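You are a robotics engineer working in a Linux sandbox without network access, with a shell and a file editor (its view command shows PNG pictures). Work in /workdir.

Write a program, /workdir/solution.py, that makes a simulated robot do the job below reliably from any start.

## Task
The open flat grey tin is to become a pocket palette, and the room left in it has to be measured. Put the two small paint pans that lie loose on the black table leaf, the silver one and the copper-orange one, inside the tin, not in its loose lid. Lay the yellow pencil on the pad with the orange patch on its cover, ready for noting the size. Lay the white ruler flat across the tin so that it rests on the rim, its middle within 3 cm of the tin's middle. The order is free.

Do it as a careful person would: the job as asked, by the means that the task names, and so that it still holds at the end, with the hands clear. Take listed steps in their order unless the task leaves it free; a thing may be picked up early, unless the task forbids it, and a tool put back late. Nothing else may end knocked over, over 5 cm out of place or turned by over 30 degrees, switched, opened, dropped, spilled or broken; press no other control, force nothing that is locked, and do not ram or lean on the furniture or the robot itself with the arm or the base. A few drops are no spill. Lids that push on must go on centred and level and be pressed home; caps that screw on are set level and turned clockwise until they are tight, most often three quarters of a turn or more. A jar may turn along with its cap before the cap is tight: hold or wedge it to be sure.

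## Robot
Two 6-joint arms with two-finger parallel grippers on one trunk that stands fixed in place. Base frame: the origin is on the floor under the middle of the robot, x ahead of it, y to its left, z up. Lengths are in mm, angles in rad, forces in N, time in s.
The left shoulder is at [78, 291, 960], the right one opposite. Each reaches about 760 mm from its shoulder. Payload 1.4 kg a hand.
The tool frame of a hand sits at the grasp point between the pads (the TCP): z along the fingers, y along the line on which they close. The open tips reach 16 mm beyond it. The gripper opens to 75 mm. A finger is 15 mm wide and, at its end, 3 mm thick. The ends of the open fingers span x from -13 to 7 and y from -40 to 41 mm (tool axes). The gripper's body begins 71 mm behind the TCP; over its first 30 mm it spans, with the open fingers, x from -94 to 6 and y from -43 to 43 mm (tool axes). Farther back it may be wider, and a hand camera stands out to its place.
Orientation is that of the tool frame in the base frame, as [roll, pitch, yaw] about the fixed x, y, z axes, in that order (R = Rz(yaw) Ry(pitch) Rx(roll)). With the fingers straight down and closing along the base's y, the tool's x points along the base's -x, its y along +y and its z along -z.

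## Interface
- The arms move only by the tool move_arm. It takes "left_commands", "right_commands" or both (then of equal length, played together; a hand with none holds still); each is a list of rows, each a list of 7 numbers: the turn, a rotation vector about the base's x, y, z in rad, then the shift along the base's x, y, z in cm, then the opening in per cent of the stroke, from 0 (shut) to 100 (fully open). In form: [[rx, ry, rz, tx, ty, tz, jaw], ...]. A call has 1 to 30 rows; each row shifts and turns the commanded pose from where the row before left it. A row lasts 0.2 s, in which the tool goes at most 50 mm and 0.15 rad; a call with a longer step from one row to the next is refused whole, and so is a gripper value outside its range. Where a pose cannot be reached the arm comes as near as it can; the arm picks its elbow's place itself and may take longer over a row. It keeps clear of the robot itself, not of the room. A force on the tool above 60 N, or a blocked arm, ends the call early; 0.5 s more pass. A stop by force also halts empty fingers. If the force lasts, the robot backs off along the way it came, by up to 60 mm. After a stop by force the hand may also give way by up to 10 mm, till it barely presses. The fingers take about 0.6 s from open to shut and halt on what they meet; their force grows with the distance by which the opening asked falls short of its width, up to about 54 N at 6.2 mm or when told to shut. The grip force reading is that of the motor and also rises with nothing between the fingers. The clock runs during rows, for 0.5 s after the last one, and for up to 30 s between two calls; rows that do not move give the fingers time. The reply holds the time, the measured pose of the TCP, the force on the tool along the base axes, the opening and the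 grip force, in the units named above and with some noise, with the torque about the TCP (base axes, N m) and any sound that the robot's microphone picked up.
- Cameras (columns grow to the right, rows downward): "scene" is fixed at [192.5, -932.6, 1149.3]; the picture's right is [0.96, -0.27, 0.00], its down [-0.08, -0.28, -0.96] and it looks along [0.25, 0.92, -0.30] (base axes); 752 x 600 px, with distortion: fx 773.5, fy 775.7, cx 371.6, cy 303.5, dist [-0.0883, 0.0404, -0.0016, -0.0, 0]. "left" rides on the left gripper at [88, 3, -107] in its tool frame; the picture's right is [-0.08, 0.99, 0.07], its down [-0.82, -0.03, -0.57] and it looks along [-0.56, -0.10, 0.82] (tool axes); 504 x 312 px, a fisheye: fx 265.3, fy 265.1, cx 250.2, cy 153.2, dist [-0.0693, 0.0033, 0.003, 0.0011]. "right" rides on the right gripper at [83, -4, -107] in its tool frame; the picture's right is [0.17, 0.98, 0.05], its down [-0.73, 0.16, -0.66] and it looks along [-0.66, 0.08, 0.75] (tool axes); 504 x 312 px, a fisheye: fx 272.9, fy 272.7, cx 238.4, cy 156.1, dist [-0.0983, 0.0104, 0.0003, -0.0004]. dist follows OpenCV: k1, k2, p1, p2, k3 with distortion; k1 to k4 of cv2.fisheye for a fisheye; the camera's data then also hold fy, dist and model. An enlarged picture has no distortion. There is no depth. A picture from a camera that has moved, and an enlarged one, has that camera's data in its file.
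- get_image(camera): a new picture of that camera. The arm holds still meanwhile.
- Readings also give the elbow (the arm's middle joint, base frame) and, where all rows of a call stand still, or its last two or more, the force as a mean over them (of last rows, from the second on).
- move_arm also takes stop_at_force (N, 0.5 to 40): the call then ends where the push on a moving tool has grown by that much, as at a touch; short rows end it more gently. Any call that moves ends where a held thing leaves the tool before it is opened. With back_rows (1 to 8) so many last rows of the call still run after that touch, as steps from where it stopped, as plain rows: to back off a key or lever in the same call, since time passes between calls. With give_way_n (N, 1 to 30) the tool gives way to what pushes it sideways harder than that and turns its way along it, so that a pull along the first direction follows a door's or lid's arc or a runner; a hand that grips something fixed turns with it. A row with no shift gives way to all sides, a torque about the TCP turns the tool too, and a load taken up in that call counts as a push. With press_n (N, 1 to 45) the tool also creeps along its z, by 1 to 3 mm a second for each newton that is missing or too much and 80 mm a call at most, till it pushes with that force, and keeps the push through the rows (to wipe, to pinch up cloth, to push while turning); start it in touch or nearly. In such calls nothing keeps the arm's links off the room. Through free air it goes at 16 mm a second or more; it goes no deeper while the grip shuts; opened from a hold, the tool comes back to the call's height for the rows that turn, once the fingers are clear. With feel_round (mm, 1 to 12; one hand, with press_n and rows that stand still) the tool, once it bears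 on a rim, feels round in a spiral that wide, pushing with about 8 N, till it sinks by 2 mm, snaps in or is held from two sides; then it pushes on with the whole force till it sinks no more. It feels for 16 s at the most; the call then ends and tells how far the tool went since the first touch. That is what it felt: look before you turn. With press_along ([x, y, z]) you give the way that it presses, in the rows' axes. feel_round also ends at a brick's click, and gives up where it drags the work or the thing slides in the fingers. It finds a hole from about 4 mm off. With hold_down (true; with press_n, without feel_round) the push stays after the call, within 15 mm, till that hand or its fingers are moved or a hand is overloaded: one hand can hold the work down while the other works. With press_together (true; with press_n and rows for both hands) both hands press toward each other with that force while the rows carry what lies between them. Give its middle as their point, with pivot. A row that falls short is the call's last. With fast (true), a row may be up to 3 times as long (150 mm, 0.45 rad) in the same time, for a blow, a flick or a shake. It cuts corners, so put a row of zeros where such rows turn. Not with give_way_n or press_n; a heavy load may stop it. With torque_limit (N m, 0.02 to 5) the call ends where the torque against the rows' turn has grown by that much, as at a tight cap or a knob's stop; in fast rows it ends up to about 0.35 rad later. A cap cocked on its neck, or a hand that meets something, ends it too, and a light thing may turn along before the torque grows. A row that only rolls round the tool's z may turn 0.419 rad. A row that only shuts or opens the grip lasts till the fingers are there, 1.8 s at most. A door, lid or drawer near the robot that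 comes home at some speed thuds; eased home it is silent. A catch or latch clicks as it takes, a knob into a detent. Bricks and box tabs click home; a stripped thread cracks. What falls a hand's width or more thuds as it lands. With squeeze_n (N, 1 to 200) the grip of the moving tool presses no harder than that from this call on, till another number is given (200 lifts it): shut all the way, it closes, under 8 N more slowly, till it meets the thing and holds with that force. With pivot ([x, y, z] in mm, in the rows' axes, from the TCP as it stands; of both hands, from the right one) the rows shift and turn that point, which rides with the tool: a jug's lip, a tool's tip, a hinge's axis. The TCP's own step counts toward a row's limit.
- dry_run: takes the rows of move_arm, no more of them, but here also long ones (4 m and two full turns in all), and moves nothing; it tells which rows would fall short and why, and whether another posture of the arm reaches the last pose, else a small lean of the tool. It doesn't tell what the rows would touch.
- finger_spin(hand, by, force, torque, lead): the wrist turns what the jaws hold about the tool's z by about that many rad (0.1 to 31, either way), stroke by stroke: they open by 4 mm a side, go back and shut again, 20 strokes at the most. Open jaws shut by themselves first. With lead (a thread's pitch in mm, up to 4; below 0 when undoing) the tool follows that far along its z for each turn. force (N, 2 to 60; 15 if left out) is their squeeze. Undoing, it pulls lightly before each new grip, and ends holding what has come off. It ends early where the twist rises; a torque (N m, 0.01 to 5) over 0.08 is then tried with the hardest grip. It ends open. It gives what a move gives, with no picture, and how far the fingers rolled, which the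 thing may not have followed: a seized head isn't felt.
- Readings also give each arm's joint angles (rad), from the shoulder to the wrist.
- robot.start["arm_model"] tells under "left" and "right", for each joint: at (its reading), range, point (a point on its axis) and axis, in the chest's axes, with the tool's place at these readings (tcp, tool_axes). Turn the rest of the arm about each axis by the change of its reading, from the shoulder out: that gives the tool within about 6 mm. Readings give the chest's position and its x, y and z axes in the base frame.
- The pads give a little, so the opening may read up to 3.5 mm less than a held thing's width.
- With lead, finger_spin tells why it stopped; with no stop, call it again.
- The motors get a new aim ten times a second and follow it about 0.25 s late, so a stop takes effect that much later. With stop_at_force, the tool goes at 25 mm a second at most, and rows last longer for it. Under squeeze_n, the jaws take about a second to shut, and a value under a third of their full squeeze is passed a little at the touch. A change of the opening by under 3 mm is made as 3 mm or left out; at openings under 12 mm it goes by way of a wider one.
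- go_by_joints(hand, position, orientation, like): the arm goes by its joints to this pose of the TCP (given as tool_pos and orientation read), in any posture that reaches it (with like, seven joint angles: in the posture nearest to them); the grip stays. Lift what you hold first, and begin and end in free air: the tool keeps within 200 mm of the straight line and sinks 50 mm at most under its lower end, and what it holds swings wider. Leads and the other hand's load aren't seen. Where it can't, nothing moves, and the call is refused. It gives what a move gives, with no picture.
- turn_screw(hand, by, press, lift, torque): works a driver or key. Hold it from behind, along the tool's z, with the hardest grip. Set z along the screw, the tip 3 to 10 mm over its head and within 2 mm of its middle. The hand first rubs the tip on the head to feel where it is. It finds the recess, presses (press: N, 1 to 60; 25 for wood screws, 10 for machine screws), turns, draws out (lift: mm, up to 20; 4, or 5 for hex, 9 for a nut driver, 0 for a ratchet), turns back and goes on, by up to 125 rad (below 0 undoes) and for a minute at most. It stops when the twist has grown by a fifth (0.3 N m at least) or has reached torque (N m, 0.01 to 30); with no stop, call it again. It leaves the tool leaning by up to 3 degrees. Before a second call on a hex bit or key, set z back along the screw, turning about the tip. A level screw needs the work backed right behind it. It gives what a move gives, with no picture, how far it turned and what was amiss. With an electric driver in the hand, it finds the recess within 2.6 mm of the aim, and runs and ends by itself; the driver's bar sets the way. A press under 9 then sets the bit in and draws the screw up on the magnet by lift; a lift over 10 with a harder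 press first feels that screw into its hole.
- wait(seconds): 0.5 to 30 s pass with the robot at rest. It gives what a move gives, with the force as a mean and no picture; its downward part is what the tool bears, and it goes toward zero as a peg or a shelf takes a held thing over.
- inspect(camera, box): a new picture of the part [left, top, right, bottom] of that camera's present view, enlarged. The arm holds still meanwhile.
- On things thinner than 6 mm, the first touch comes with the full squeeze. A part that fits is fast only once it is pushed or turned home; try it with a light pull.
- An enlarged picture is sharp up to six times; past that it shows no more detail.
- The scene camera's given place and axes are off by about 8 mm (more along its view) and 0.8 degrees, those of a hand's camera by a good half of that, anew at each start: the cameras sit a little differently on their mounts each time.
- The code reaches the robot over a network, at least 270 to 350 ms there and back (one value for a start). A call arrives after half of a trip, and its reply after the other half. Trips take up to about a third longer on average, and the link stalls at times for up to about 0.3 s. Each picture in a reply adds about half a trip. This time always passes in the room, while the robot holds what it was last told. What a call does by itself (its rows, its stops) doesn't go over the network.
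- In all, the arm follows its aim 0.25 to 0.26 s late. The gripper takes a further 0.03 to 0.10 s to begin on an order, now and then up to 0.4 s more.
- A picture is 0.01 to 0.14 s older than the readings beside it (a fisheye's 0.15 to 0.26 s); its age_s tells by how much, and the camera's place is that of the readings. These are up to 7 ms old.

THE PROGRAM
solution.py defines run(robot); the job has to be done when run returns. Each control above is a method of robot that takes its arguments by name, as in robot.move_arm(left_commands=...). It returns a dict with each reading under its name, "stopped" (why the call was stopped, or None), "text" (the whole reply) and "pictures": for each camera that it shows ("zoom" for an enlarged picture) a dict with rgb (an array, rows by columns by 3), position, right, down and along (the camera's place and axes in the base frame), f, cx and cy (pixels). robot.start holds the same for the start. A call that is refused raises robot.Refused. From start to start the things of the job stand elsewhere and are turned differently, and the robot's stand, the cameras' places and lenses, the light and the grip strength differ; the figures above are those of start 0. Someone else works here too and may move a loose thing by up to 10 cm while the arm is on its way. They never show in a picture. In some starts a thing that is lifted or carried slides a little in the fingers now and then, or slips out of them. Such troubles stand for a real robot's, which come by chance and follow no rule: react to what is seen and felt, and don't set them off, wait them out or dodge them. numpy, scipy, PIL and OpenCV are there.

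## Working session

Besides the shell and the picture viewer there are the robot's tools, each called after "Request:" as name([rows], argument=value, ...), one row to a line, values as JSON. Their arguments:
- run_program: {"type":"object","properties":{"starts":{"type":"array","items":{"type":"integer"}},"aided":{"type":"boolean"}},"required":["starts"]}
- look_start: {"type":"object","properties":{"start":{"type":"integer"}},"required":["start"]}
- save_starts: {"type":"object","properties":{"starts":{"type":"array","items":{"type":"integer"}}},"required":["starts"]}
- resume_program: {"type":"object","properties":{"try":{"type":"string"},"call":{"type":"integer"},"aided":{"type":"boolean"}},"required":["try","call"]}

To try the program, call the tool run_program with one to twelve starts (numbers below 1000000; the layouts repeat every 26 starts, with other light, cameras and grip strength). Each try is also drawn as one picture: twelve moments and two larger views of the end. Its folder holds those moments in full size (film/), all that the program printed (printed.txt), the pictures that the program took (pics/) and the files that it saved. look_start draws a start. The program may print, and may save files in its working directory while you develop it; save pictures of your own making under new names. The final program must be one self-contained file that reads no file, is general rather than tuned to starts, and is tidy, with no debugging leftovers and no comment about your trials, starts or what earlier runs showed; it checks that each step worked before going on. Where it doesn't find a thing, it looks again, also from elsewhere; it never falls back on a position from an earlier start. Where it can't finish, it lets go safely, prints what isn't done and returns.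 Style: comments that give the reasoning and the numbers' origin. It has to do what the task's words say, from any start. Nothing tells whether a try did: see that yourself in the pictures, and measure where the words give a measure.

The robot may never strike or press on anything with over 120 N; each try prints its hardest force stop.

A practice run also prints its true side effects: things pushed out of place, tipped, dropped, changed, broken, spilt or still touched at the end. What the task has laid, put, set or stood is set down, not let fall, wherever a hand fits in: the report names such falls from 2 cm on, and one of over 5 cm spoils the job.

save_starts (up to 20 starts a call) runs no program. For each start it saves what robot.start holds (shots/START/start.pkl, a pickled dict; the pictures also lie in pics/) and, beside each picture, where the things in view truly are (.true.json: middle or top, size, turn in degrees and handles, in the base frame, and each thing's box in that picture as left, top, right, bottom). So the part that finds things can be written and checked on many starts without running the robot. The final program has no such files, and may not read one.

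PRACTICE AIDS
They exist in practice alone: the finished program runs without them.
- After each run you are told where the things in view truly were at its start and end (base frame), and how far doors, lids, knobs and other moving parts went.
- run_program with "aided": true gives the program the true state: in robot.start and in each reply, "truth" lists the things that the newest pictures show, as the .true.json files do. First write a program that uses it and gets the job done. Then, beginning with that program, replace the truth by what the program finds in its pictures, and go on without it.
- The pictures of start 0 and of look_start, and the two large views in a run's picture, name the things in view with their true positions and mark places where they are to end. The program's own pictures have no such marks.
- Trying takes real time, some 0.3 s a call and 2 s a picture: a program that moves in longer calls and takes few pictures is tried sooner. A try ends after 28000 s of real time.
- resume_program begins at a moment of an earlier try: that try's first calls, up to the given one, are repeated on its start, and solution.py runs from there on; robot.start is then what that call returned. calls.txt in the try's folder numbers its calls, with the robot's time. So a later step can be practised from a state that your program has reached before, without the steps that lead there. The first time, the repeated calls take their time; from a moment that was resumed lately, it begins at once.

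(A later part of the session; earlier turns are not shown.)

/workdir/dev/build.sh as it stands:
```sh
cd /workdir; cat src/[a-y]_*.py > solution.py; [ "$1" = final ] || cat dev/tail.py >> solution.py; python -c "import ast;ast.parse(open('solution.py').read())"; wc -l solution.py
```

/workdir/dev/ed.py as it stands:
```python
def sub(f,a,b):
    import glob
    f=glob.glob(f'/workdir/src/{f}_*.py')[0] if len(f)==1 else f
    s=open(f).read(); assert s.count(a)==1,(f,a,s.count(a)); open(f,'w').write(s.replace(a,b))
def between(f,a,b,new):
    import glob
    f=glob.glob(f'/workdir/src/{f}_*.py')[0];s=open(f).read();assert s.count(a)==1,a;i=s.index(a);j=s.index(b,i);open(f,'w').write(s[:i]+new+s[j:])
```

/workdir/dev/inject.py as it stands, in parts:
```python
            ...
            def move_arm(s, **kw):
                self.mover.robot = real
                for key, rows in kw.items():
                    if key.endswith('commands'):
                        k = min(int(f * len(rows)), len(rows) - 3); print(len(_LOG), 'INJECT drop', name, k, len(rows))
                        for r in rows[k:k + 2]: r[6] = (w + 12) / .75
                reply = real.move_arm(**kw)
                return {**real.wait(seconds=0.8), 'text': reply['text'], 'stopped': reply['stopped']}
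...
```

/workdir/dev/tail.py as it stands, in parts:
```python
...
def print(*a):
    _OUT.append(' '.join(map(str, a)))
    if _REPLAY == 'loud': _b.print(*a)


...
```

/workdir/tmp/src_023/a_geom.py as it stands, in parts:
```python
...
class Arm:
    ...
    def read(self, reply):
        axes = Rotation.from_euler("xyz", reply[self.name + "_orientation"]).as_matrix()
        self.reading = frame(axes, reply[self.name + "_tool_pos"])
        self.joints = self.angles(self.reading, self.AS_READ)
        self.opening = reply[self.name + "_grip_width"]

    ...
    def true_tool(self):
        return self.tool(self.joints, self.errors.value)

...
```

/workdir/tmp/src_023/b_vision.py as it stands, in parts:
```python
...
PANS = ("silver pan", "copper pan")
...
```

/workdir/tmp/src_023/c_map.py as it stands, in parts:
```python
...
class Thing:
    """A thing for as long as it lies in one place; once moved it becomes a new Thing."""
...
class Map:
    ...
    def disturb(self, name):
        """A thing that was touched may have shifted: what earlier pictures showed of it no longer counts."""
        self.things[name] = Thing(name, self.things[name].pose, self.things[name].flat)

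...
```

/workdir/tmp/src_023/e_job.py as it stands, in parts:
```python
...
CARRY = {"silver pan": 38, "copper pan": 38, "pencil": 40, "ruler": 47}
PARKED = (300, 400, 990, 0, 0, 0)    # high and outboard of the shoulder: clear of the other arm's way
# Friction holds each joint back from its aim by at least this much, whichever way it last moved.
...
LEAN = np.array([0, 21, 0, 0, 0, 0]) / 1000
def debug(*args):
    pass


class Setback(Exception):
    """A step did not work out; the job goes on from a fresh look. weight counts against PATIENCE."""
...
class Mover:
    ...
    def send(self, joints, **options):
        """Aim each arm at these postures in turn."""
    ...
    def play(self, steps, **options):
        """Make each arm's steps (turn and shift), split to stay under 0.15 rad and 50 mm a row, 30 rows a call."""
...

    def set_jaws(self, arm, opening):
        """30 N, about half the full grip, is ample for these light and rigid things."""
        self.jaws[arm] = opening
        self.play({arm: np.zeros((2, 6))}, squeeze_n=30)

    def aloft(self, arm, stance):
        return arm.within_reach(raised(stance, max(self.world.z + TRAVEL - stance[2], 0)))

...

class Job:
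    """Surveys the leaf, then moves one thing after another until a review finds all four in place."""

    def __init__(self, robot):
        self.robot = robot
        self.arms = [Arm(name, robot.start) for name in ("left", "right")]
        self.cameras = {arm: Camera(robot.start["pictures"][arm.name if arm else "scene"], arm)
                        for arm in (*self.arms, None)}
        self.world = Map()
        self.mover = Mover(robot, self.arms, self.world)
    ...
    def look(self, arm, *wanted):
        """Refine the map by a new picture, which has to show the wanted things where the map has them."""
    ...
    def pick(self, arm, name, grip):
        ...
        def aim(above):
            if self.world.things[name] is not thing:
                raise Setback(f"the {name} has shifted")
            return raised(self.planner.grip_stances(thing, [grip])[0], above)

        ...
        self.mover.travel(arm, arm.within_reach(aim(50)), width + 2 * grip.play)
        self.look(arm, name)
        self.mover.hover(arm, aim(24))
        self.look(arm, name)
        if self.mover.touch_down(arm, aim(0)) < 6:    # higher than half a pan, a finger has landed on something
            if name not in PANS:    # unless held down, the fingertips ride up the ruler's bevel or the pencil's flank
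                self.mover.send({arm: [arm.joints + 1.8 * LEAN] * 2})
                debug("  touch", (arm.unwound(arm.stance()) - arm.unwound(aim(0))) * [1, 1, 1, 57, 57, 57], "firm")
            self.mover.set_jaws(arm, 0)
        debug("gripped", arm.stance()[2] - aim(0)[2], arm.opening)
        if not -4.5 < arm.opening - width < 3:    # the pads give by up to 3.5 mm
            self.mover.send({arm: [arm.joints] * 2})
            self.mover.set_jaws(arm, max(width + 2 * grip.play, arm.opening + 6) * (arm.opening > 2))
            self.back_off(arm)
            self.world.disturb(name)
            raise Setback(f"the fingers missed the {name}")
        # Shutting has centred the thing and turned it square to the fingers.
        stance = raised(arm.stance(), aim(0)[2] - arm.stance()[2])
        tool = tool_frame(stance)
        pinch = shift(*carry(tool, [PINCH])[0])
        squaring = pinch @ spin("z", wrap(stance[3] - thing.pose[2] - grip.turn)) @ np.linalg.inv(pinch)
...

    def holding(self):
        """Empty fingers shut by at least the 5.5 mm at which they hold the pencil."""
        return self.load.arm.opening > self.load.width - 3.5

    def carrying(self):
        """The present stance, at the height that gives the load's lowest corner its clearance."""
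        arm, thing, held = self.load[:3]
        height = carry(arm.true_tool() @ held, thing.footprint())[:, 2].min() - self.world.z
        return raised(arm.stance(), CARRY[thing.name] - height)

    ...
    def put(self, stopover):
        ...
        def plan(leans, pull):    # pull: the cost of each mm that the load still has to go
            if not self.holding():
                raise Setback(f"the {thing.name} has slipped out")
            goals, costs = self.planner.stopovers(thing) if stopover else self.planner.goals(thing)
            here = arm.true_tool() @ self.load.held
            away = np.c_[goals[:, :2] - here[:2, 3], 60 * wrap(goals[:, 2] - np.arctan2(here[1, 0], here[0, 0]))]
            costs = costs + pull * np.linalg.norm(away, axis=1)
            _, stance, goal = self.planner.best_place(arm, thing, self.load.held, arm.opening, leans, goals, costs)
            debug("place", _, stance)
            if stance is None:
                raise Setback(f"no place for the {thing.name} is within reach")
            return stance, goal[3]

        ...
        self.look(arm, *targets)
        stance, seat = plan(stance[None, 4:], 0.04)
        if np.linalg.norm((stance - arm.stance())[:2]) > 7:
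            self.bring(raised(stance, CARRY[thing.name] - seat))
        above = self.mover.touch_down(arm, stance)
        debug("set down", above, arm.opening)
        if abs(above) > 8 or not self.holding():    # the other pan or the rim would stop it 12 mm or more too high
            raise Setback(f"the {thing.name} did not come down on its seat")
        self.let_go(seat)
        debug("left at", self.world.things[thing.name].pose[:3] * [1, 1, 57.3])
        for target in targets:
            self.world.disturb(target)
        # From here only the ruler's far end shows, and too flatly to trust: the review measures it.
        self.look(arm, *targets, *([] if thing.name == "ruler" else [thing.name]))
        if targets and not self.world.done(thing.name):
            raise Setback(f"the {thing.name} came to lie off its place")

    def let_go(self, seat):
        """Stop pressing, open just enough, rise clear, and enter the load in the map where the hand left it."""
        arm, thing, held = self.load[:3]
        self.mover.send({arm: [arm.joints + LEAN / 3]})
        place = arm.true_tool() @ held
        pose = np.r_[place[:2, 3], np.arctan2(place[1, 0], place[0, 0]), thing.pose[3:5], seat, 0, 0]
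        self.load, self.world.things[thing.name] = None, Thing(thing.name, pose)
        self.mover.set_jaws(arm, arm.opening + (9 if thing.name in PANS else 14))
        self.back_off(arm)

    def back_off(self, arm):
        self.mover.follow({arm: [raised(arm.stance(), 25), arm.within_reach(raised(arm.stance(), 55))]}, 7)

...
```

View /workdir/tmp/seq.png

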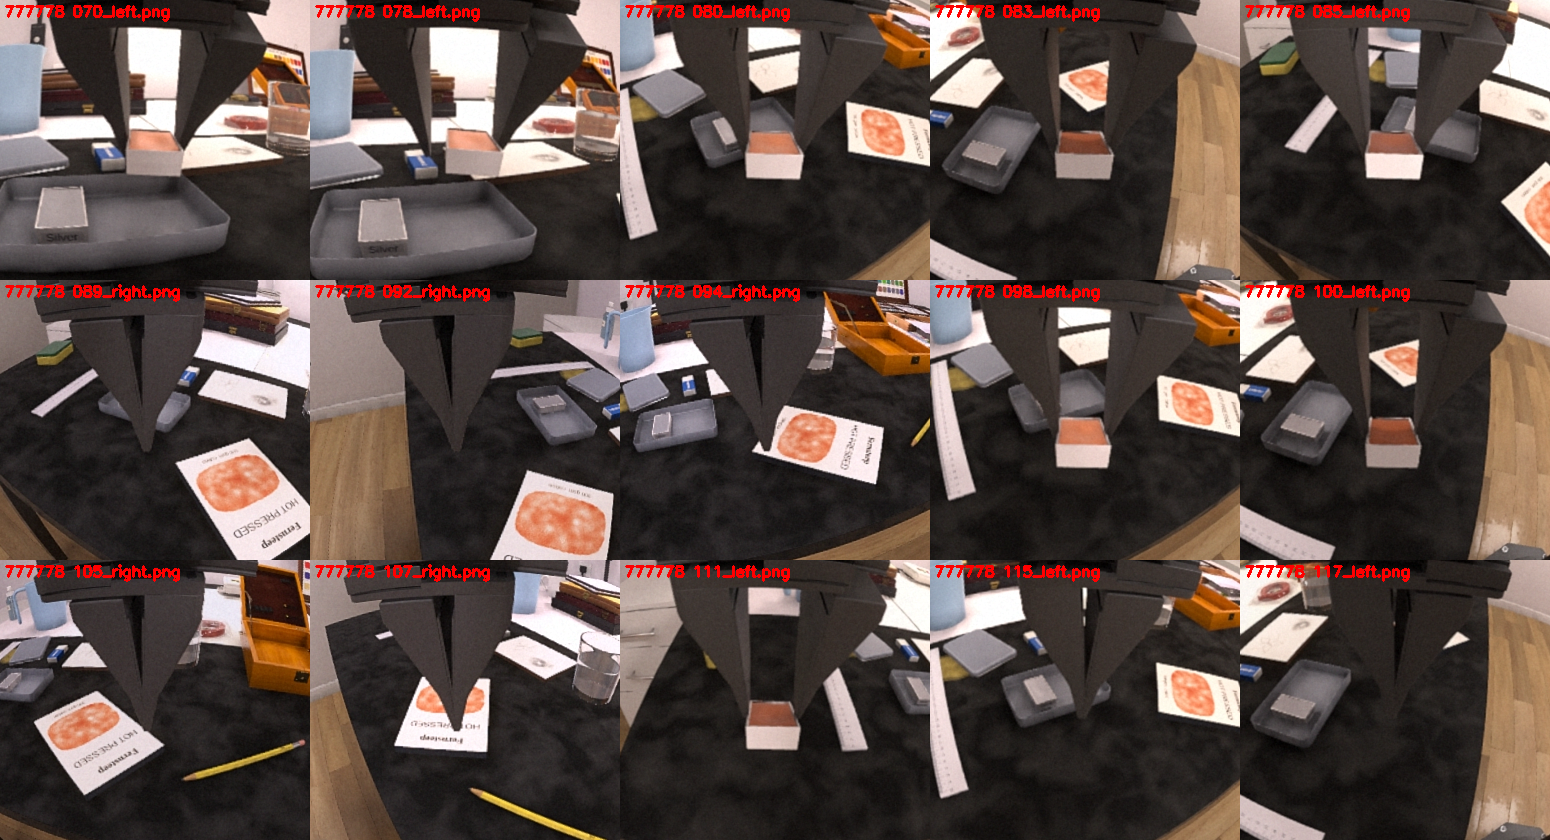

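```bash
cd /workdir && sed -n 52,70p runs/023_start777778/calls.txt | tr '\n' ';' && python - <<'E'
import cv2,numpy as np,glob
ims=[]
fs=sorted(glob.glob('/workdir/runs/023_start777778/pics/*.png'))
for f in [fs[21],fs[22],fs[25],fs[26],fs[27],fs[28]]:
    im=cv2.resize(cv2.imread(f)[::-1,::-1][90:220,190:320],None,fx=3.2,fy=3.2,interpolation=cv2.INTER_CUBIC)
    cv2.putText(im,f.split('/')[-1],(4,16),0,.6,(0,0,255),2); ims.append(im)
cv2.imwrite('/workdir/tmp/h.png',np.vstack([np.hstack(ims[:3]),np.hstack(ims[3:])]))
E
```

```text
52 115.8 s move_arm;53 116.2 s get_image;54 121.4 s move_arm;55 121.9 s get_image;56 125.7 s move_arm;57 126.9 s move_arm;58 128.1 s move_arm;59 130.1 s move_arm;60 133.1 s move_arm;61 133.5 s get_image;62 137.9 s move_arm;63 138.3 s get_image;64 142.3 s move_arm;65 142.7 s get_image;66 148.8 s move_arm;67 149.2 s get_image;68 154.3 s move_arm;69 159.2 s move_arm;70 159.6 s get_image;
```

View /workdir/tmp/h.png

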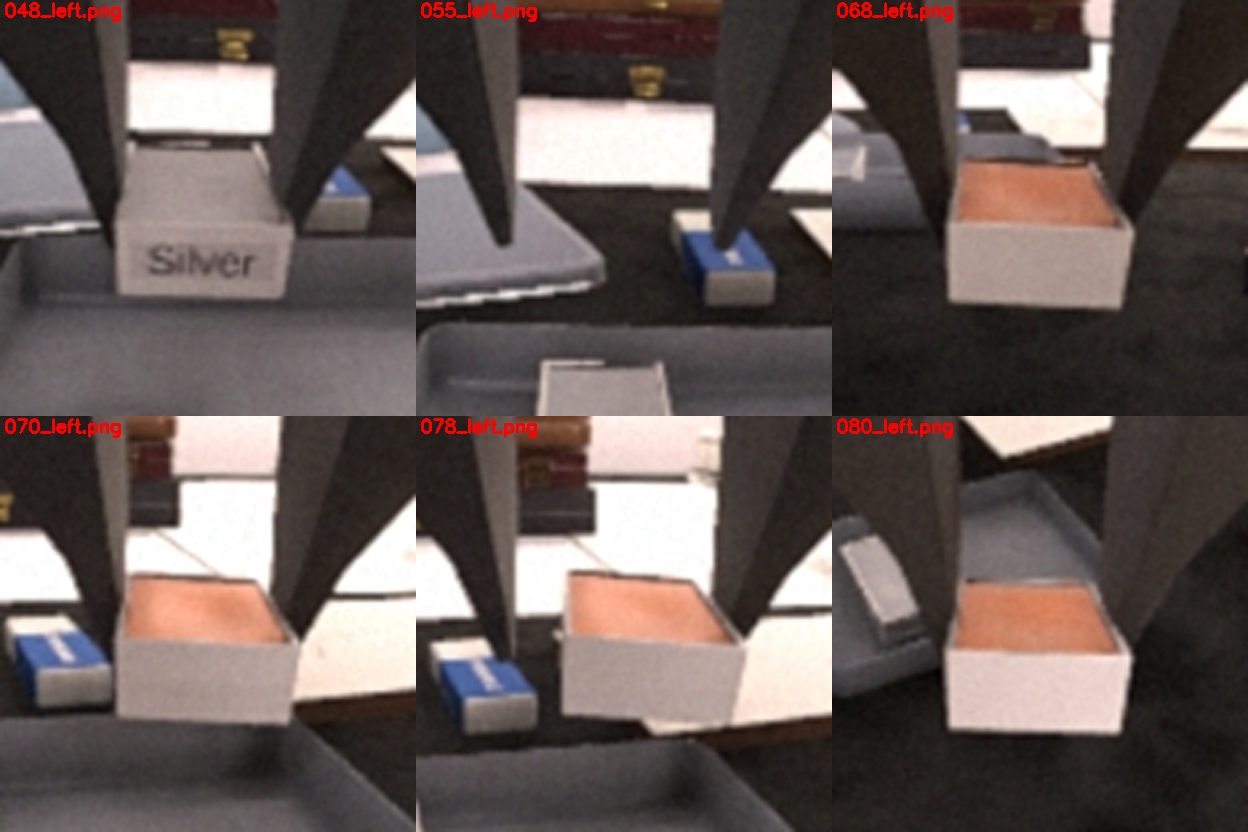

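```bash
cd /workdir && cat > solution.py <<'E'
import numpy as np
def run(robot):
    def show(tag, r):
        p = robot.get_image(camera="left")
        t = [(x['centre'], x.get('yaw'), x.get('tilt')) for x in p.get('truth', []) if 'copper' in x['name']]
        print(tag, r['left_tool_pos'], r['left_grip_width'], r['left_grip_force'], t)
    show('start', robot.start)
    z = [0] * 6
    show('shut', robot.move_arm(left_commands=[z + [0]] * 2, squeeze_n=30))
    show('open', robot.move_arm(left_commands=[z + [46]] * 2, squeeze_n=30))
    show('shut10', robot.move_arm(left_commands=[z + [0]] * 2, squeeze_n=10))
    show('open', robot.move_arm(left_commands=[z + [70]] * 2, squeeze_n=200))
E
```

```text
(no output)
```

Request:
resume_program(try="023_start777778", call=61, aided=true)

```text
start 777778: the program ran to its end; ended at 145 s after 9 calls; force stops 0; side effects: ruler lies in pencil tin, not on its rim; pan copper is still touched; pan copper does not stay where it was left; picture: runs/024_start777778/film.png
truly, at the start (base frame, mm): metallic silver paint pan middle [501.0, 162.0, 793.0], turned -41.0 degrees; grey flat tin top [663.0, 82.0, 790.0], turned 4.0 degrees; metallic copper paint pan middle [514.0, 37.0, 793.0], turned 91.0 degrees; pencil middle [588.0, -311.0, 791.0], turned 120.0 degrees; hot pressed pocket pad middle [580.0, -115.0, 793.0]; white ruler middle [706.0, 244.0, 789.0], turned 6.0 degrees; grey flat tin middle [663.0, 82.0, 796.0], turned 4.0 degrees
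truly, at the end (base frame, mm): metallic silver paint pan middle [663.0, 103.0, 797.0], turned -85.0 degrees; grey flat tin top [663.0, 82.0, 790.0], turned 5.0 degrees; metallic copper paint pan middle [654.0, 45.0, 847.0], turned 82.0 degrees; pencil middle [588.0, -311.0, 791.0], turned 120.0 degrees; hot pressed pocket pad middle [580.0, -115.0, 793.0]; white ruler middle [706.0, 244.0, 789.0], turned 6.0 degrees; grey flat tin middle [663.0, 82.0, 796.0], turned 5.0 degrees; eraser middle [789.0, 72.0, 793.0], turned 9.0 degrees; pencil drawing block middle [795.0, -40.0, 791.0], turned -83.0 degrees; grey flat tin lid middle [811.0, 171.0, 791.0], turned -65.0 degrees; water glass middle [809.0, -181.0, 833.0], turned -51.0 degrees; sponge middle [737.0, 411.0, 802.0]; water jug middle [980.0, 246.0, 857.0], turned 128.0 degrees; clear plastic bag middle [981.0, -209.0, 795.0]; leather shoulder strap middle [977.0, -215.0, 796.0], its own corners [[993.0, -166.0, 789.0], [991.0, -249.0, 789.0], [991.0, -249.0, 804.0], [993.0, -166.0, 804.0]], 26% lying open; brass snap hook middle [972.0, -221.0, 789.0], turned 131.0 degrees
start [654.4, 55.2, 860.2] 34.1 0.1 [([658.0, 53.0, 845.0], 81.0, 3)]
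shut [653.3, 55.5, 862.2] 25.4 30.4 [([658.0, 58.0, 847.0], 81.0, 3)]
open [652.6, 56.4, 861.0] 34.3 0.0 [([656.0, 54.0, 847.0], 81.0, 3)]
shut10 [652.5, 56.4, 861.0] 25.7 9.4 [([657.0, 58.0, 847.0], 81.0, 3)]
open [652.5, 56.5, 861.0] 52.8 0.0 [([654.0, 45.0, 847.0], 82.0, 3)]
```

```bash
cd /workdir && cp solution.py dev/probe_stuck.py && cp tmp/final_023.py solution.py && ls runs | tail -2
```

```text
023_start967945
024_start777778
```

```bash
cd /workdir && sed -n 44,53p runs/023_start777778/calls.txt | tr '\n' ';' && cat > solution.py <<'E'
import numpy as np
def run(robot):
    def show(tag, r):
        p = robot.get_image(camera="left")
        t = [(x['centre'], x.get('yaw'), x.get('tilt')) for x in p.get('truth', []) if 'copper' in x['name']]
        print(tag, r['left_tool_pos'], r['left_grip_width'], r['left_grip_force'], t)
    show('start', robot.start)
    z = [0] * 6
    show('open', robot.move_arm(left_commands=[z + [46]] * 2, squeeze_n=30))
E
```

```text
44 102.1 s move_arm;45 102.5 s get_image;46 105.3 s move_arm;47 105.6 s get_image;48 108.7 s move_arm;49 110.0 s move_arm;50 111.3 s move_arm;51 113.2 s move_arm;52 115.8 s move_arm;53 116.2 s get_image;
```

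Request:
resume_program(try="023_start777778", call=53, aided=true)

```text
start 777778: the program ran to its end; ended at 119 s after 3 calls; force stops 0; side effects: ruler lies in pencil tin, not on its rim; pan copper is still touched; pan copper does not stay where it was left; picture: runs/025_start777778/film.png
truly, at the start (base frame, mm): metallic silver paint pan middle [501.0, 162.0, 793.0], turned -41.0 degrees; grey flat tin top [663.0, 82.0, 790.0], turned 4.0 degrees; metallic copper paint pan middle [514.0, 37.0, 793.0], turned 91.0 degrees; pencil middle [588.0, -311.0, 791.0], turned 120.0 degrees; hot pressed pocket pad middle [580.0, -115.0, 793.0]; white ruler middle [706.0, 244.0, 789.0], turned 6.0 degrees; grey flat tin middle [663.0, 82.0, 796.0], turned 4.0 degrees
truly, at the end (base frame, mm): metallic silver paint pan middle [662.0, 103.0, 797.0], turned -85.0 degrees; grey flat tin top [663.0, 82.0, 790.0], turned 5.0 degrees; metallic copper paint pan middle [513.0, 31.0, 825.0], turned 92.0 degrees; pencil middle [588.0, -311.0, 791.0], turned 120.0 degrees; hot pressed pocket pad middle [580.0, -115.0, 793.0]; white ruler middle [706.0, 244.0, 789.0], turned 6.0 degrees; grey flat tin middle [663.0, 82.0, 796.0], turned 5.0 degrees; eraser middle [789.0, 72.0, 793.0], turned 9.0 degrees; pencil drawing block middle [795.0, -40.0, 791.0], turned -83.0 degrees; grey flat tin lid middle [811.0, 171.0, 791.0], turned -65.0 degrees; water glass middle [809.0, -181.0, 833.0], turned -51.0 degrees; sponge middle [737.0, 411.0, 802.0]
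start [509.5, 32.9, 838.9] 25.0 26.8 [([514.0, 35.0, 825.0], 91.0, 2)]
open [508.6, 32.5, 838.8] 35.0 0.1 [([513.0, 31.0, 825.0], 92.0, 4)]
```

```bash
cd /workdir && cat > solution.py <<'E'
import numpy as np
def run(robot):
    def pan():
        p = robot.get_image(camera="left")
        return [(x['centre'], x.get('tilt')) for x in p.get('truth', []) if 'copper' in x['name']][0]
    z = [0] * 6
    for f in (6, 10, 14, 18, 22, 26, 30, 40):
        r = robot.move_arm(left_commands=[z + [0]] * 2, squeeze_n=f)
        a = pan()
        robot.move_arm(left_commands=[z + [58]] * 2, squeeze_n=30)
        print(f, r['left_grip_width'], a, pan())
E
```

```text
(no output)
```

Request:
resume_program(try="023_start777778", call=50, aided=true)

```text
start 777778: the program ran to its end; ended at 153 s after 32 calls; force stops 0; side effects: ruler lies in pencil tin, not on its rim; pan copper is still touched; picture: runs/026_start777778/film.png
truly, at the start (base frame, mm): metallic silver paint pan middle [501.0, 162.0, 793.0], turned -41.0 degrees; grey flat tin top [663.0, 82.0, 790.0], turned 4.0 degrees; metallic copper paint pan middle [514.0, 37.0, 793.0], turned 91.0 degrees; pencil middle [588.0, -311.0, 791.0], turned 120.0 degrees; hot pressed pocket pad middle [580.0, -115.0, 793.0]; white ruler middle [706.0, 244.0, 789.0], turned 6.0 degrees; grey flat tin middle [663.0, 82.0, 796.0], turned 4.0 degrees
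truly, at the end (base frame, mm): metallic silver paint pan middle [662.0, 103.0, 797.0], turned -85.0 degrees; grey flat tin top [663.0, 82.0, 790.0], turned 5.0 degrees; metallic copper paint pan middle [515.0, 47.0, 794.0], turned 90.0 degrees; pencil middle [588.0, -311.0, 791.0], turned 120.0 degrees; hot pressed pocket pad middle [580.0, -115.0, 793.0]; white ruler middle [706.0, 244.0, 789.0], turned 6.0 degrees; grey flat tin middle [663.0, 82.0, 796.0], turned 5.0 degrees; eraser middle [789.0, 72.0, 793.0], turned 9.0 degrees; pencil drawing block middle [795.0, -40.0, 791.0], turned -83.0 degrees; grey flat tin lid middle [811.0, 171.0, 791.0], turned -65.0 degrees; water glass middle [809.0, -181.0, 833.0], turned -51.0 degrees; sponge middle [737.0, 411.0, 802.0]
6 25.4 ([514.0, 35.0, 793.0], 0) ([514.0, 35.0, 793.0], 0)
10 25.2 ([514.0, 38.0, 793.0], 0) ([514.0, 38.0, 793.0], 0)
14 25.2 ([514.0, 38.0, 793.0], 0) ([514.0, 38.0, 793.0], 0)
18 25.2 ([514.0, 37.0, 793.0], 0) ([514.0, 37.0, 793.0], 0)
22 25.2 ([514.0, 37.0, 793.0], 0) ([514.0, 37.0, 793.0], 0)
26 24.7 ([515.0, 38.0, 793.0], 0) ([515.0, 38.0, 793.0], 0)
30 24.7 ([515.0, 37.0, 793.0], 0) ([515.0, 30.0, 793.0], 0)
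40 24.7 ([515.0, 38.0, 793.0], 0) ([515.0, 47.0, 794.0], 4)
```

```bash
cd /workdir && cp solution.py dev/probe_squeeze.py && cp tmp/final_023.py solution.py
```

```text
(no output)
```

```bash
cd /workdir && python - <<'E'
import sys; sys.path.insert(0,'dev')
from ed import *
between('e','''    def set_jaws(self, arm, opening):''','''    def aloft(''','''    def set_jaws(self, arm, opening, name):
        self.jaws[arm] = opening
        self.play({arm: np.zeros((2, 6))}, squeeze_n=SQUEEZE[name])

''')
sub('e','''PARKED = (''','''# In N. From about 30 N on, a thin-walled pan can cling to a fingertip; the solid things bear more.
SQUEEZE = {"silver pan": 12, "copper pan": 12, "pencil": 30, "ruler": 30}
PARKED = (''')
sub('e','self.mover.set_jaws(arm, 0)\n','self.mover.set_jaws(arm, 0, name)\n')
sub('e','* (arm.opening > 2))','* (arm.opening > 2), name)')
between('e','''        self.let_go(seat)
''','''        if targets and not''','''        self.let_go(seat, *targets)
''')
between('e','''    def let_go(self, seat):''','''    def back_off(''','''    def let_go(self, seat, *targets):
        """Stop pressing, open just enough, rise clear, and see that the load lies where the hand left it."""
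        load = self.load
        arm, name = load.arm, load.thing.name
        self.mover.send({arm: [arm.joints + LEAN / 3]})
        place = arm.true_tool() @ load.held
        pose = np.r_[place[:2, 3], np.arctan2(place[1, 0], place[0, 0]), load.thing.pose[3:5], seat, 0, 0]
        self.load, self.world.things[name] = None, Thing(name, pose)
        self.mover.set_jaws(arm, arm.opening + (9 if name in PANS else 14), name)
        self.back_off(arm)
        debug("left at", pose[:3] * [1, 1, 57.3])
        for target in targets:
            self.world.disturb(target)
        try:
            # From here only the ruler's far end shows, and too flatly to trust: the review measures it.
            self.look(arm, *targets, *([] if name == "ruler" else [name]))
        except Setback:
            # What doesn't show may have come up on a finger; then it is still the load.
            self.mover.set_jaws(arm, 0, name)
            if name not in self.world.things and holding(load):
                self.load = load
            raise

''')
between('e','''    def holding(self):''','''    def carrying(''','')
sub('e','''class Job:
''','''def holding(load):
    """Empty fingers shut by at least the 5.5 mm at which they hold the pencil."""
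    return load.arm.opening > load.width - 3.5


class Job:
''')
s=open('src/e_job.py').read().replace('self.holding()','holding(self.load)'); open('src/e_job.py','w').write(s)
E
python dev/final.py; sh dev/build.sh
```

```text
1589 lines
used once: []
1673 solution.py
```

Request:
run_program(starts=[777778,60033,542136], aided=true)

```text
start 777778: the program ran to its end; ended at 258 s after 110 calls; force stops 0; side effects: none; picture: runs/027_start777778/film.png
truly, at the start (base frame, mm): metallic silver paint pan middle [501.0, 162.0, 793.0], turned -41.0 degrees; grey flat tin top [663.0, 82.0, 790.0], turned 4.0 degrees; metallic copper paint pan middle [514.0, 37.0, 793.0], turned 91.0 degrees; pencil middle [588.0, -311.0, 791.0], turned 120.0 degrees; hot pressed pocket pad middle [580.0, -115.0, 793.0]; white ruler middle [706.0, 244.0, 789.0], turned 6.0 degrees; grey flat tin middle [663.0, 82.0, 796.0], turned 4.0 degrees
truly, at the end (base frame, mm): metallic silver paint pan middle [660.0, 102.0, 797.0], turned -86.0 degrees; grey flat tin top [663.0, 82.0, 790.0], turned 4.0 degrees; metallic copper paint pan middle [666.0, 55.0, 797.0], turned 79.0 degrees; pencil middle [578.0, -123.0, 802.0], turned -154.0 degrees; hot pressed pocket pad middle [580.0, -115.0, 793.0]; white ruler middle [666.0, 84.0, 806.0], turned -45.0 degrees; grey flat tin middle [663.0, 82.0, 796.0], turned 4.0 degrees
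truly, parts that move: lid stay turns from 0 (shut) to 145 (open) degrees: 145 at the start, 145 to 145 on the way, 145 at the end; lid stay turns from 0 (shut) to 145 (open) degrees: 145 at the start, 145 to 145 on the way, 145 at the end; lid stay turns from 0 (shut) to 145 (open) degrees: 145 at the start, 145 to 145 on the way, 145 at the end
calls 110 cpu 25

start 60033: the program ran to its end; ended at 252 s after 111 calls; force stops 0; side effects: none; picture: runs/027_start60033/film.png
truly, at the start (base frame, mm): metallic silver paint pan middle [394.0, -83.0, 786.0], turned 145.0 degrees; grey flat tin top [452.0, 17.0, 783.0], turned 72.0 degrees; metallic copper paint pan middle [491.0, 148.0, 786.0], turned -100.0 degrees; pencil middle [430.0, -413.0, 784.0], turned -85.0 degrees; hot pressed pocket pad middle [509.0, -159.0, 786.0]; white ruler middle [638.0, 223.0, 781.0], turned 11.0 degrees; grey flat tin middle [452.0, 17.0, 788.0], turned 72.0 degrees; water glass middle [713.0, -244.0, 826.0], turned -71.0 degrees; pencil drawing block middle [687.0, -97.0, 784.0], turned -87.0 degrees
truly, at the end (base frame, mm): metallic silver paint pan middle [424.0, 25.0, 790.0], turned 147.0 degrees; grey flat tin top [454.0, 16.0, 783.0], turned 72.0 degrees; metallic copper paint pan middle [472.0, 6.0, 790.0], turned -108.0 degrees; pencil middle [503.0, -167.0, 795.0], turned 53.0 degrees; hot pressed pocket pad middle [509.0, -159.0, 786.0]; white ruler middle [457.0, 21.0, 798.0], turned 53.0 degrees; grey flat tin middle [454.0, 16.0, 788.0], turned 72.0 degrees; sponge middle [677.0, 351.0, 795.0]
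truly, parts that move: lid stay turns from 0 (shut) to 145 (open) degrees: 145 at the start, 145 to 145 on the way, 145 at the end; lid stay turns from 0 (shut) to 145 (open) degrees: 145 at the start, 145 to 145 on the way, 145 at the end; lid stay turns from 0 (shut) to 145 (open) degrees: 145 at the start, 145 to 145 on the way, 145 at the end; mister pump button slides from 0 (shut) to 6 (open) mm: -0 at the start, -0 to -0 on the way, -0 at the end
calls 111 cpu 25

start 542136: the program ran to its end; ended at 264 s after 117 calls; force stops 0; side effects: none; picture: runs/027_start542136/film.png
truly, at the start (base frame, mm): metallic silver paint pan middle [483.0, 118.0, 790.0], turned -168.0 degrees; grey flat tin top [640.0, 160.0, 787.0], turned 124.0 degrees; metallic copper paint pan middle [592.0, 14.0, 790.0], turned 23.0 degrees; pencil middle [670.0, -260.0, 788.0], turned 132.0 degrees; hot pressed pocket pad middle [639.0, -86.0, 790.0]; white ruler middle [661.0, 289.0, 786.0], turned 11.0 degrees; grey flat tin middle [640.0, 160.0, 793.0], turned 124.0 degrees
truly, at the end (base frame, mm): metallic silver paint pan middle [616.0, 142.0, 794.0], turned -147.0 degrees; grey flat tin top [644.0, 157.0, 787.0], turned 124.0 degrees; metallic copper paint pan middle [659.0, 170.0, 794.0], turned 78.0 degrees; pencil middle [643.0, -85.0, 799.0], turned 179.0 degrees; hot pressed pocket pad middle [639.0, -86.0, 790.0]; white ruler middle [642.0, 162.0, 803.0], turned -37.0 degrees; grey flat tin middle [644.0, 157.0, 793.0], turned 124.0 degrees
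truly, parts that move: mister pump button slides from 0 (shut) to 6 (open) mm: -0 at the start, -0 to -0 on the way, -0 at the end; lid stay turns from 0 (shut) to 145 (open) degrees: 145 at the start, 145 to 145 on the way, 145 at the end; lid stay turns from 0 (shut) to 145 (open) degrees: 145 at the start, 145 to 145 on the way, 145 at the end; lid stay turns from 0 (shut) to 145 (open) degrees: 145 at the start, 145 to 145 on the way, 145 at the end
Setback: the silver pan?. | calls 117 cpu 22
```

```bash
cd /workdir && grep -E "ruler" runs/027_start60033/dbg.txt | grep -v "map\|TRUE" | sed 's/  */ /g' | cut -c1-110; grep -E "set down|gripped" runs/027_*/dbg.txt | awk '{printf "%s %s %s %s; ",$2,$3,$4,$5}'; python - <<'E'
import cv2,numpy as np,glob
ims=[]
fs=sorted(glob.glob('/workdir/runs/023_start60033/pics/*.png'))
for f in fs[-12:-6]:
    im=cv2.imread(f)[::-1,::-1][:,60:460].copy()
    cv2.putText(im,f.split('/')[-1],(4,16),0,.6,(0,0,255),2); ims.append(im)
cv2.imwrite('/workdir/tmp/h.png',np.vstack([np.hstack(ims[:3]),np.hstack(ims[3:])]))
E
```

```text
83 plan ruler 2.34 left [ 0. 0. 0. 0. 26. 9.] False
86 seek ruler 1.0 0.68 [1 2]
86 look left z785.3 play 3.6 3 ruler[635.5 219.7 11. 99.2 99.7 0. -0. -0. ]
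88 seek ruler 1.0 0.7 [1 2]
88 look left z785.4 play 1.4 2 ruler[635.5 219.8 11. 99.2 99.6 0. -0. -0. ]
110 seek ruler 1.0 0.83 [2 2]
110 look left z787.0 play 1.6 6 tin[452.5 13.3 162.6 100.2 99.9 0. 0. 0. ] silver pan[422.3 23.8 57.5 100.7 10
gripped 0.77 25.3 ; set down 1.97 25.3; gripped -1.21 25.5 ; set down -0.38 25.5; gripped 0.78 6.2 ; set down 0.03 6.2; gripped -1.14 31.1 ; set down -0.73 31.1; gripped 0.56 25.5 ; set down -0.13 25.5; gripped 0.01 25.5 ; set down 0.87 25.5; gripped -2.81 7.0 ; set down 0.03 7.0; gripped -0.64 31.1 ; set down 0.49 31.1; gripped 0.95 25.2 ; set down 1.2 25.2; gripped 0.63 25.2 ; set down 0.57 25.2; gripped 1.12 6.5 ; set down 1.07 6.5; gripped -0.16 31.0 ; set down 0.22 31.0; 
```

View /workdir/tmp/h.png

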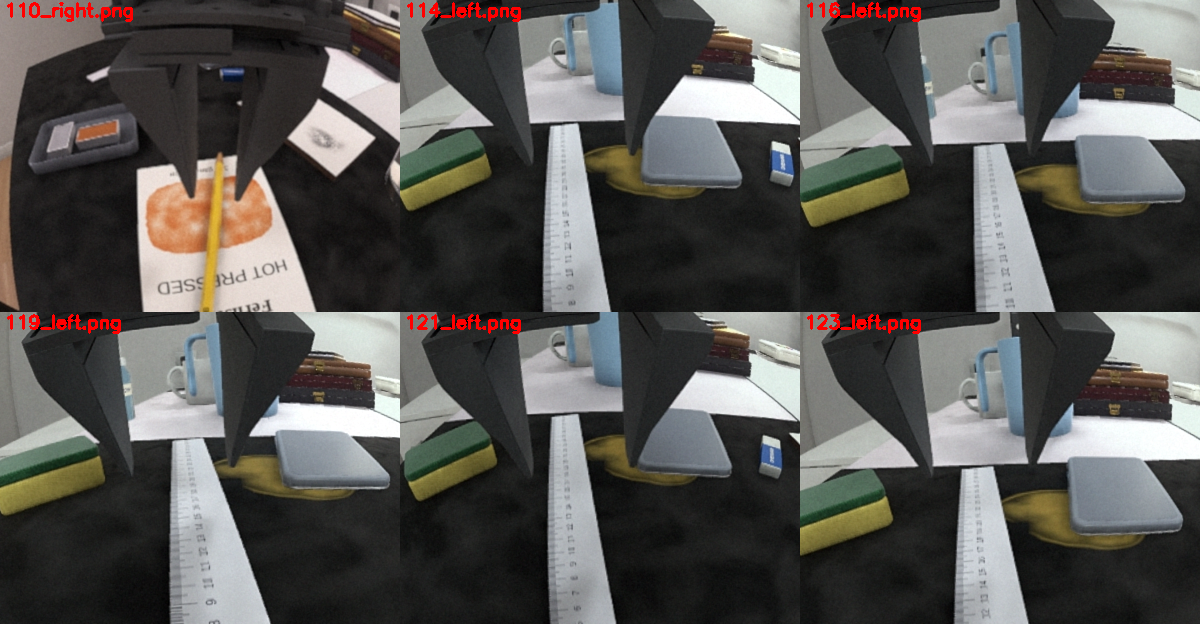

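```bash
cd /workdir && python - <<'E'
import sys; sys.path.insert(0,'dev')
from ed import *
sub('e','raise Setback(f"the {name} has shifted")','raise Setback(f"the {name} seems to have shifted", weight=0.5)')
E
sh dev/build.sh; printf '\nSQUEEZE["copper pan"] = 54\n' >> solution.py
```

```text
1673 solution.py
```

Request:
run_program(starts=[777778,929124], aided=true)

```text
start 777778: the program ran to its end; ended at 259 s after 111 calls; force stops 0; side effects: none; picture: runs/028_start777778/film.png
truly, at the start (base frame, mm): metallic silver paint pan middle [501.0, 162.0, 793.0], turned -41.0 degrees; grey flat tin top [663.0, 82.0, 790.0], turned 4.0 degrees; metallic copper paint pan middle [514.0, 37.0, 793.0], turned 91.0 degrees; pencil middle [588.0, -311.0, 791.0], turned 120.0 degrees; hot pressed pocket pad middle [580.0, -115.0, 793.0]; white ruler middle [706.0, 244.0, 789.0], turned 6.0 degrees; grey flat tin middle [663.0, 82.0, 796.0], turned 4.0 degrees
truly, at the end (base frame, mm): metallic silver paint pan middle [660.0, 105.0, 797.0], turned -85.0 degrees; grey flat tin top [663.0, 82.0, 790.0], turned 5.0 degrees; metallic copper paint pan middle [667.0, 53.0, 797.0], turned 80.0 degrees; pencil middle [581.0, -121.0, 802.0], turned -139.0 degrees; hot pressed pocket pad middle [580.0, -114.0, 793.0]; white ruler middle [662.0, 85.0, 806.0], turned -46.0 degrees; grey flat tin middle [663.0, 82.0, 796.0], turned 5.0 degrees
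truly, parts that move: lid stay turns from 0 (shut) to 145 (open) degrees: 145 at the start, 145 to 145 on the way, 145 at the end; lid stay turns from 0 (shut) to 145 (open) degrees: 145 at the start, 145 to 145 on the way, 145 at the end; lid stay turns from 0 (shut) to 145 (open) degrees: 145 at the start, 145 to 145 on the way, 145 at the end
calls 111 cpu 24

start 929124: the program ran to its end; ended at 267 s after 114 calls; force stops 0; side effects: none; picture: runs/028_start929124/film.png
truly, at the start (base frame, mm): metallic silver paint pan middle [501.0, 162.0, 793.0], turned -41.0 degrees; grey flat tin top [663.0, 82.0, 790.0], turned 4.0 degrees; metallic copper paint pan middle [514.0, 37.0, 793.0], turned 91.0 degrees; pencil middle [588.0, -311.0, 791.0], turned 120.0 degrees; hot pressed pocket pad middle [580.0, -115.0, 793.0]; white ruler middle [706.0, 244.0, 789.0], turned 6.0 degrees; grey flat tin middle [663.0, 82.0, 796.0], turned 4.0 degrees
truly, at the end (base frame, mm): metallic silver paint pan middle [664.0, 100.0, 797.0], turned -85.0 degrees; grey flat tin top [663.0, 82.0, 790.0], turned 5.0 degrees; metallic copper paint pan middle [666.0, 52.0, 797.0], turned 80.0 degrees; pencil middle [579.0, -120.0, 802.0], turned -140.0 degrees; hot pressed pocket pad middle [580.0, -115.0, 793.0]; white ruler middle [661.0, 80.0, 806.0], turned -35.0 degrees; grey flat tin middle [663.0, 82.0, 796.0], turned 5.0 degrees
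truly, parts that move: lid stay turns from 0 (shut) to 145 (open) degrees: 145 at the start, 145 to 145 on the way, 145 at the end; lid stay turns from 0 (shut) to 145 (open) degrees: 145 at the start, 145 to 145 on the way, 145 at the end; lid stay turns from 0 (shut) to 145 (open) degrees: 145 at the start, 145 to 145 on the way, 145 at the end
Setback: the pencil?. | calls 114 cpu 26
```

```bash
cd /workdir && python dev/final.py && grep -hE "Setback|Not done|CRASH|Error" runs/028_*/dbg.txt | uniq -c | cut -c1-140
```

```text
1589 lines
used once: []
      1 Setback: the pencil did not show where expected.
```

```bash
cd /workdir && wc -l solution.py && python dev/final.py && wc -l solution.py && md5sum solution.py && ls runs | tail -5
```

```text
1589 solution.py
1589 lines
used once: []
1589 solution.py
8f991b2b25388477e79040746fa160ab  solution.py
027_start542136
027_start60033
027_start777778
028_start777778
028_start929124
```

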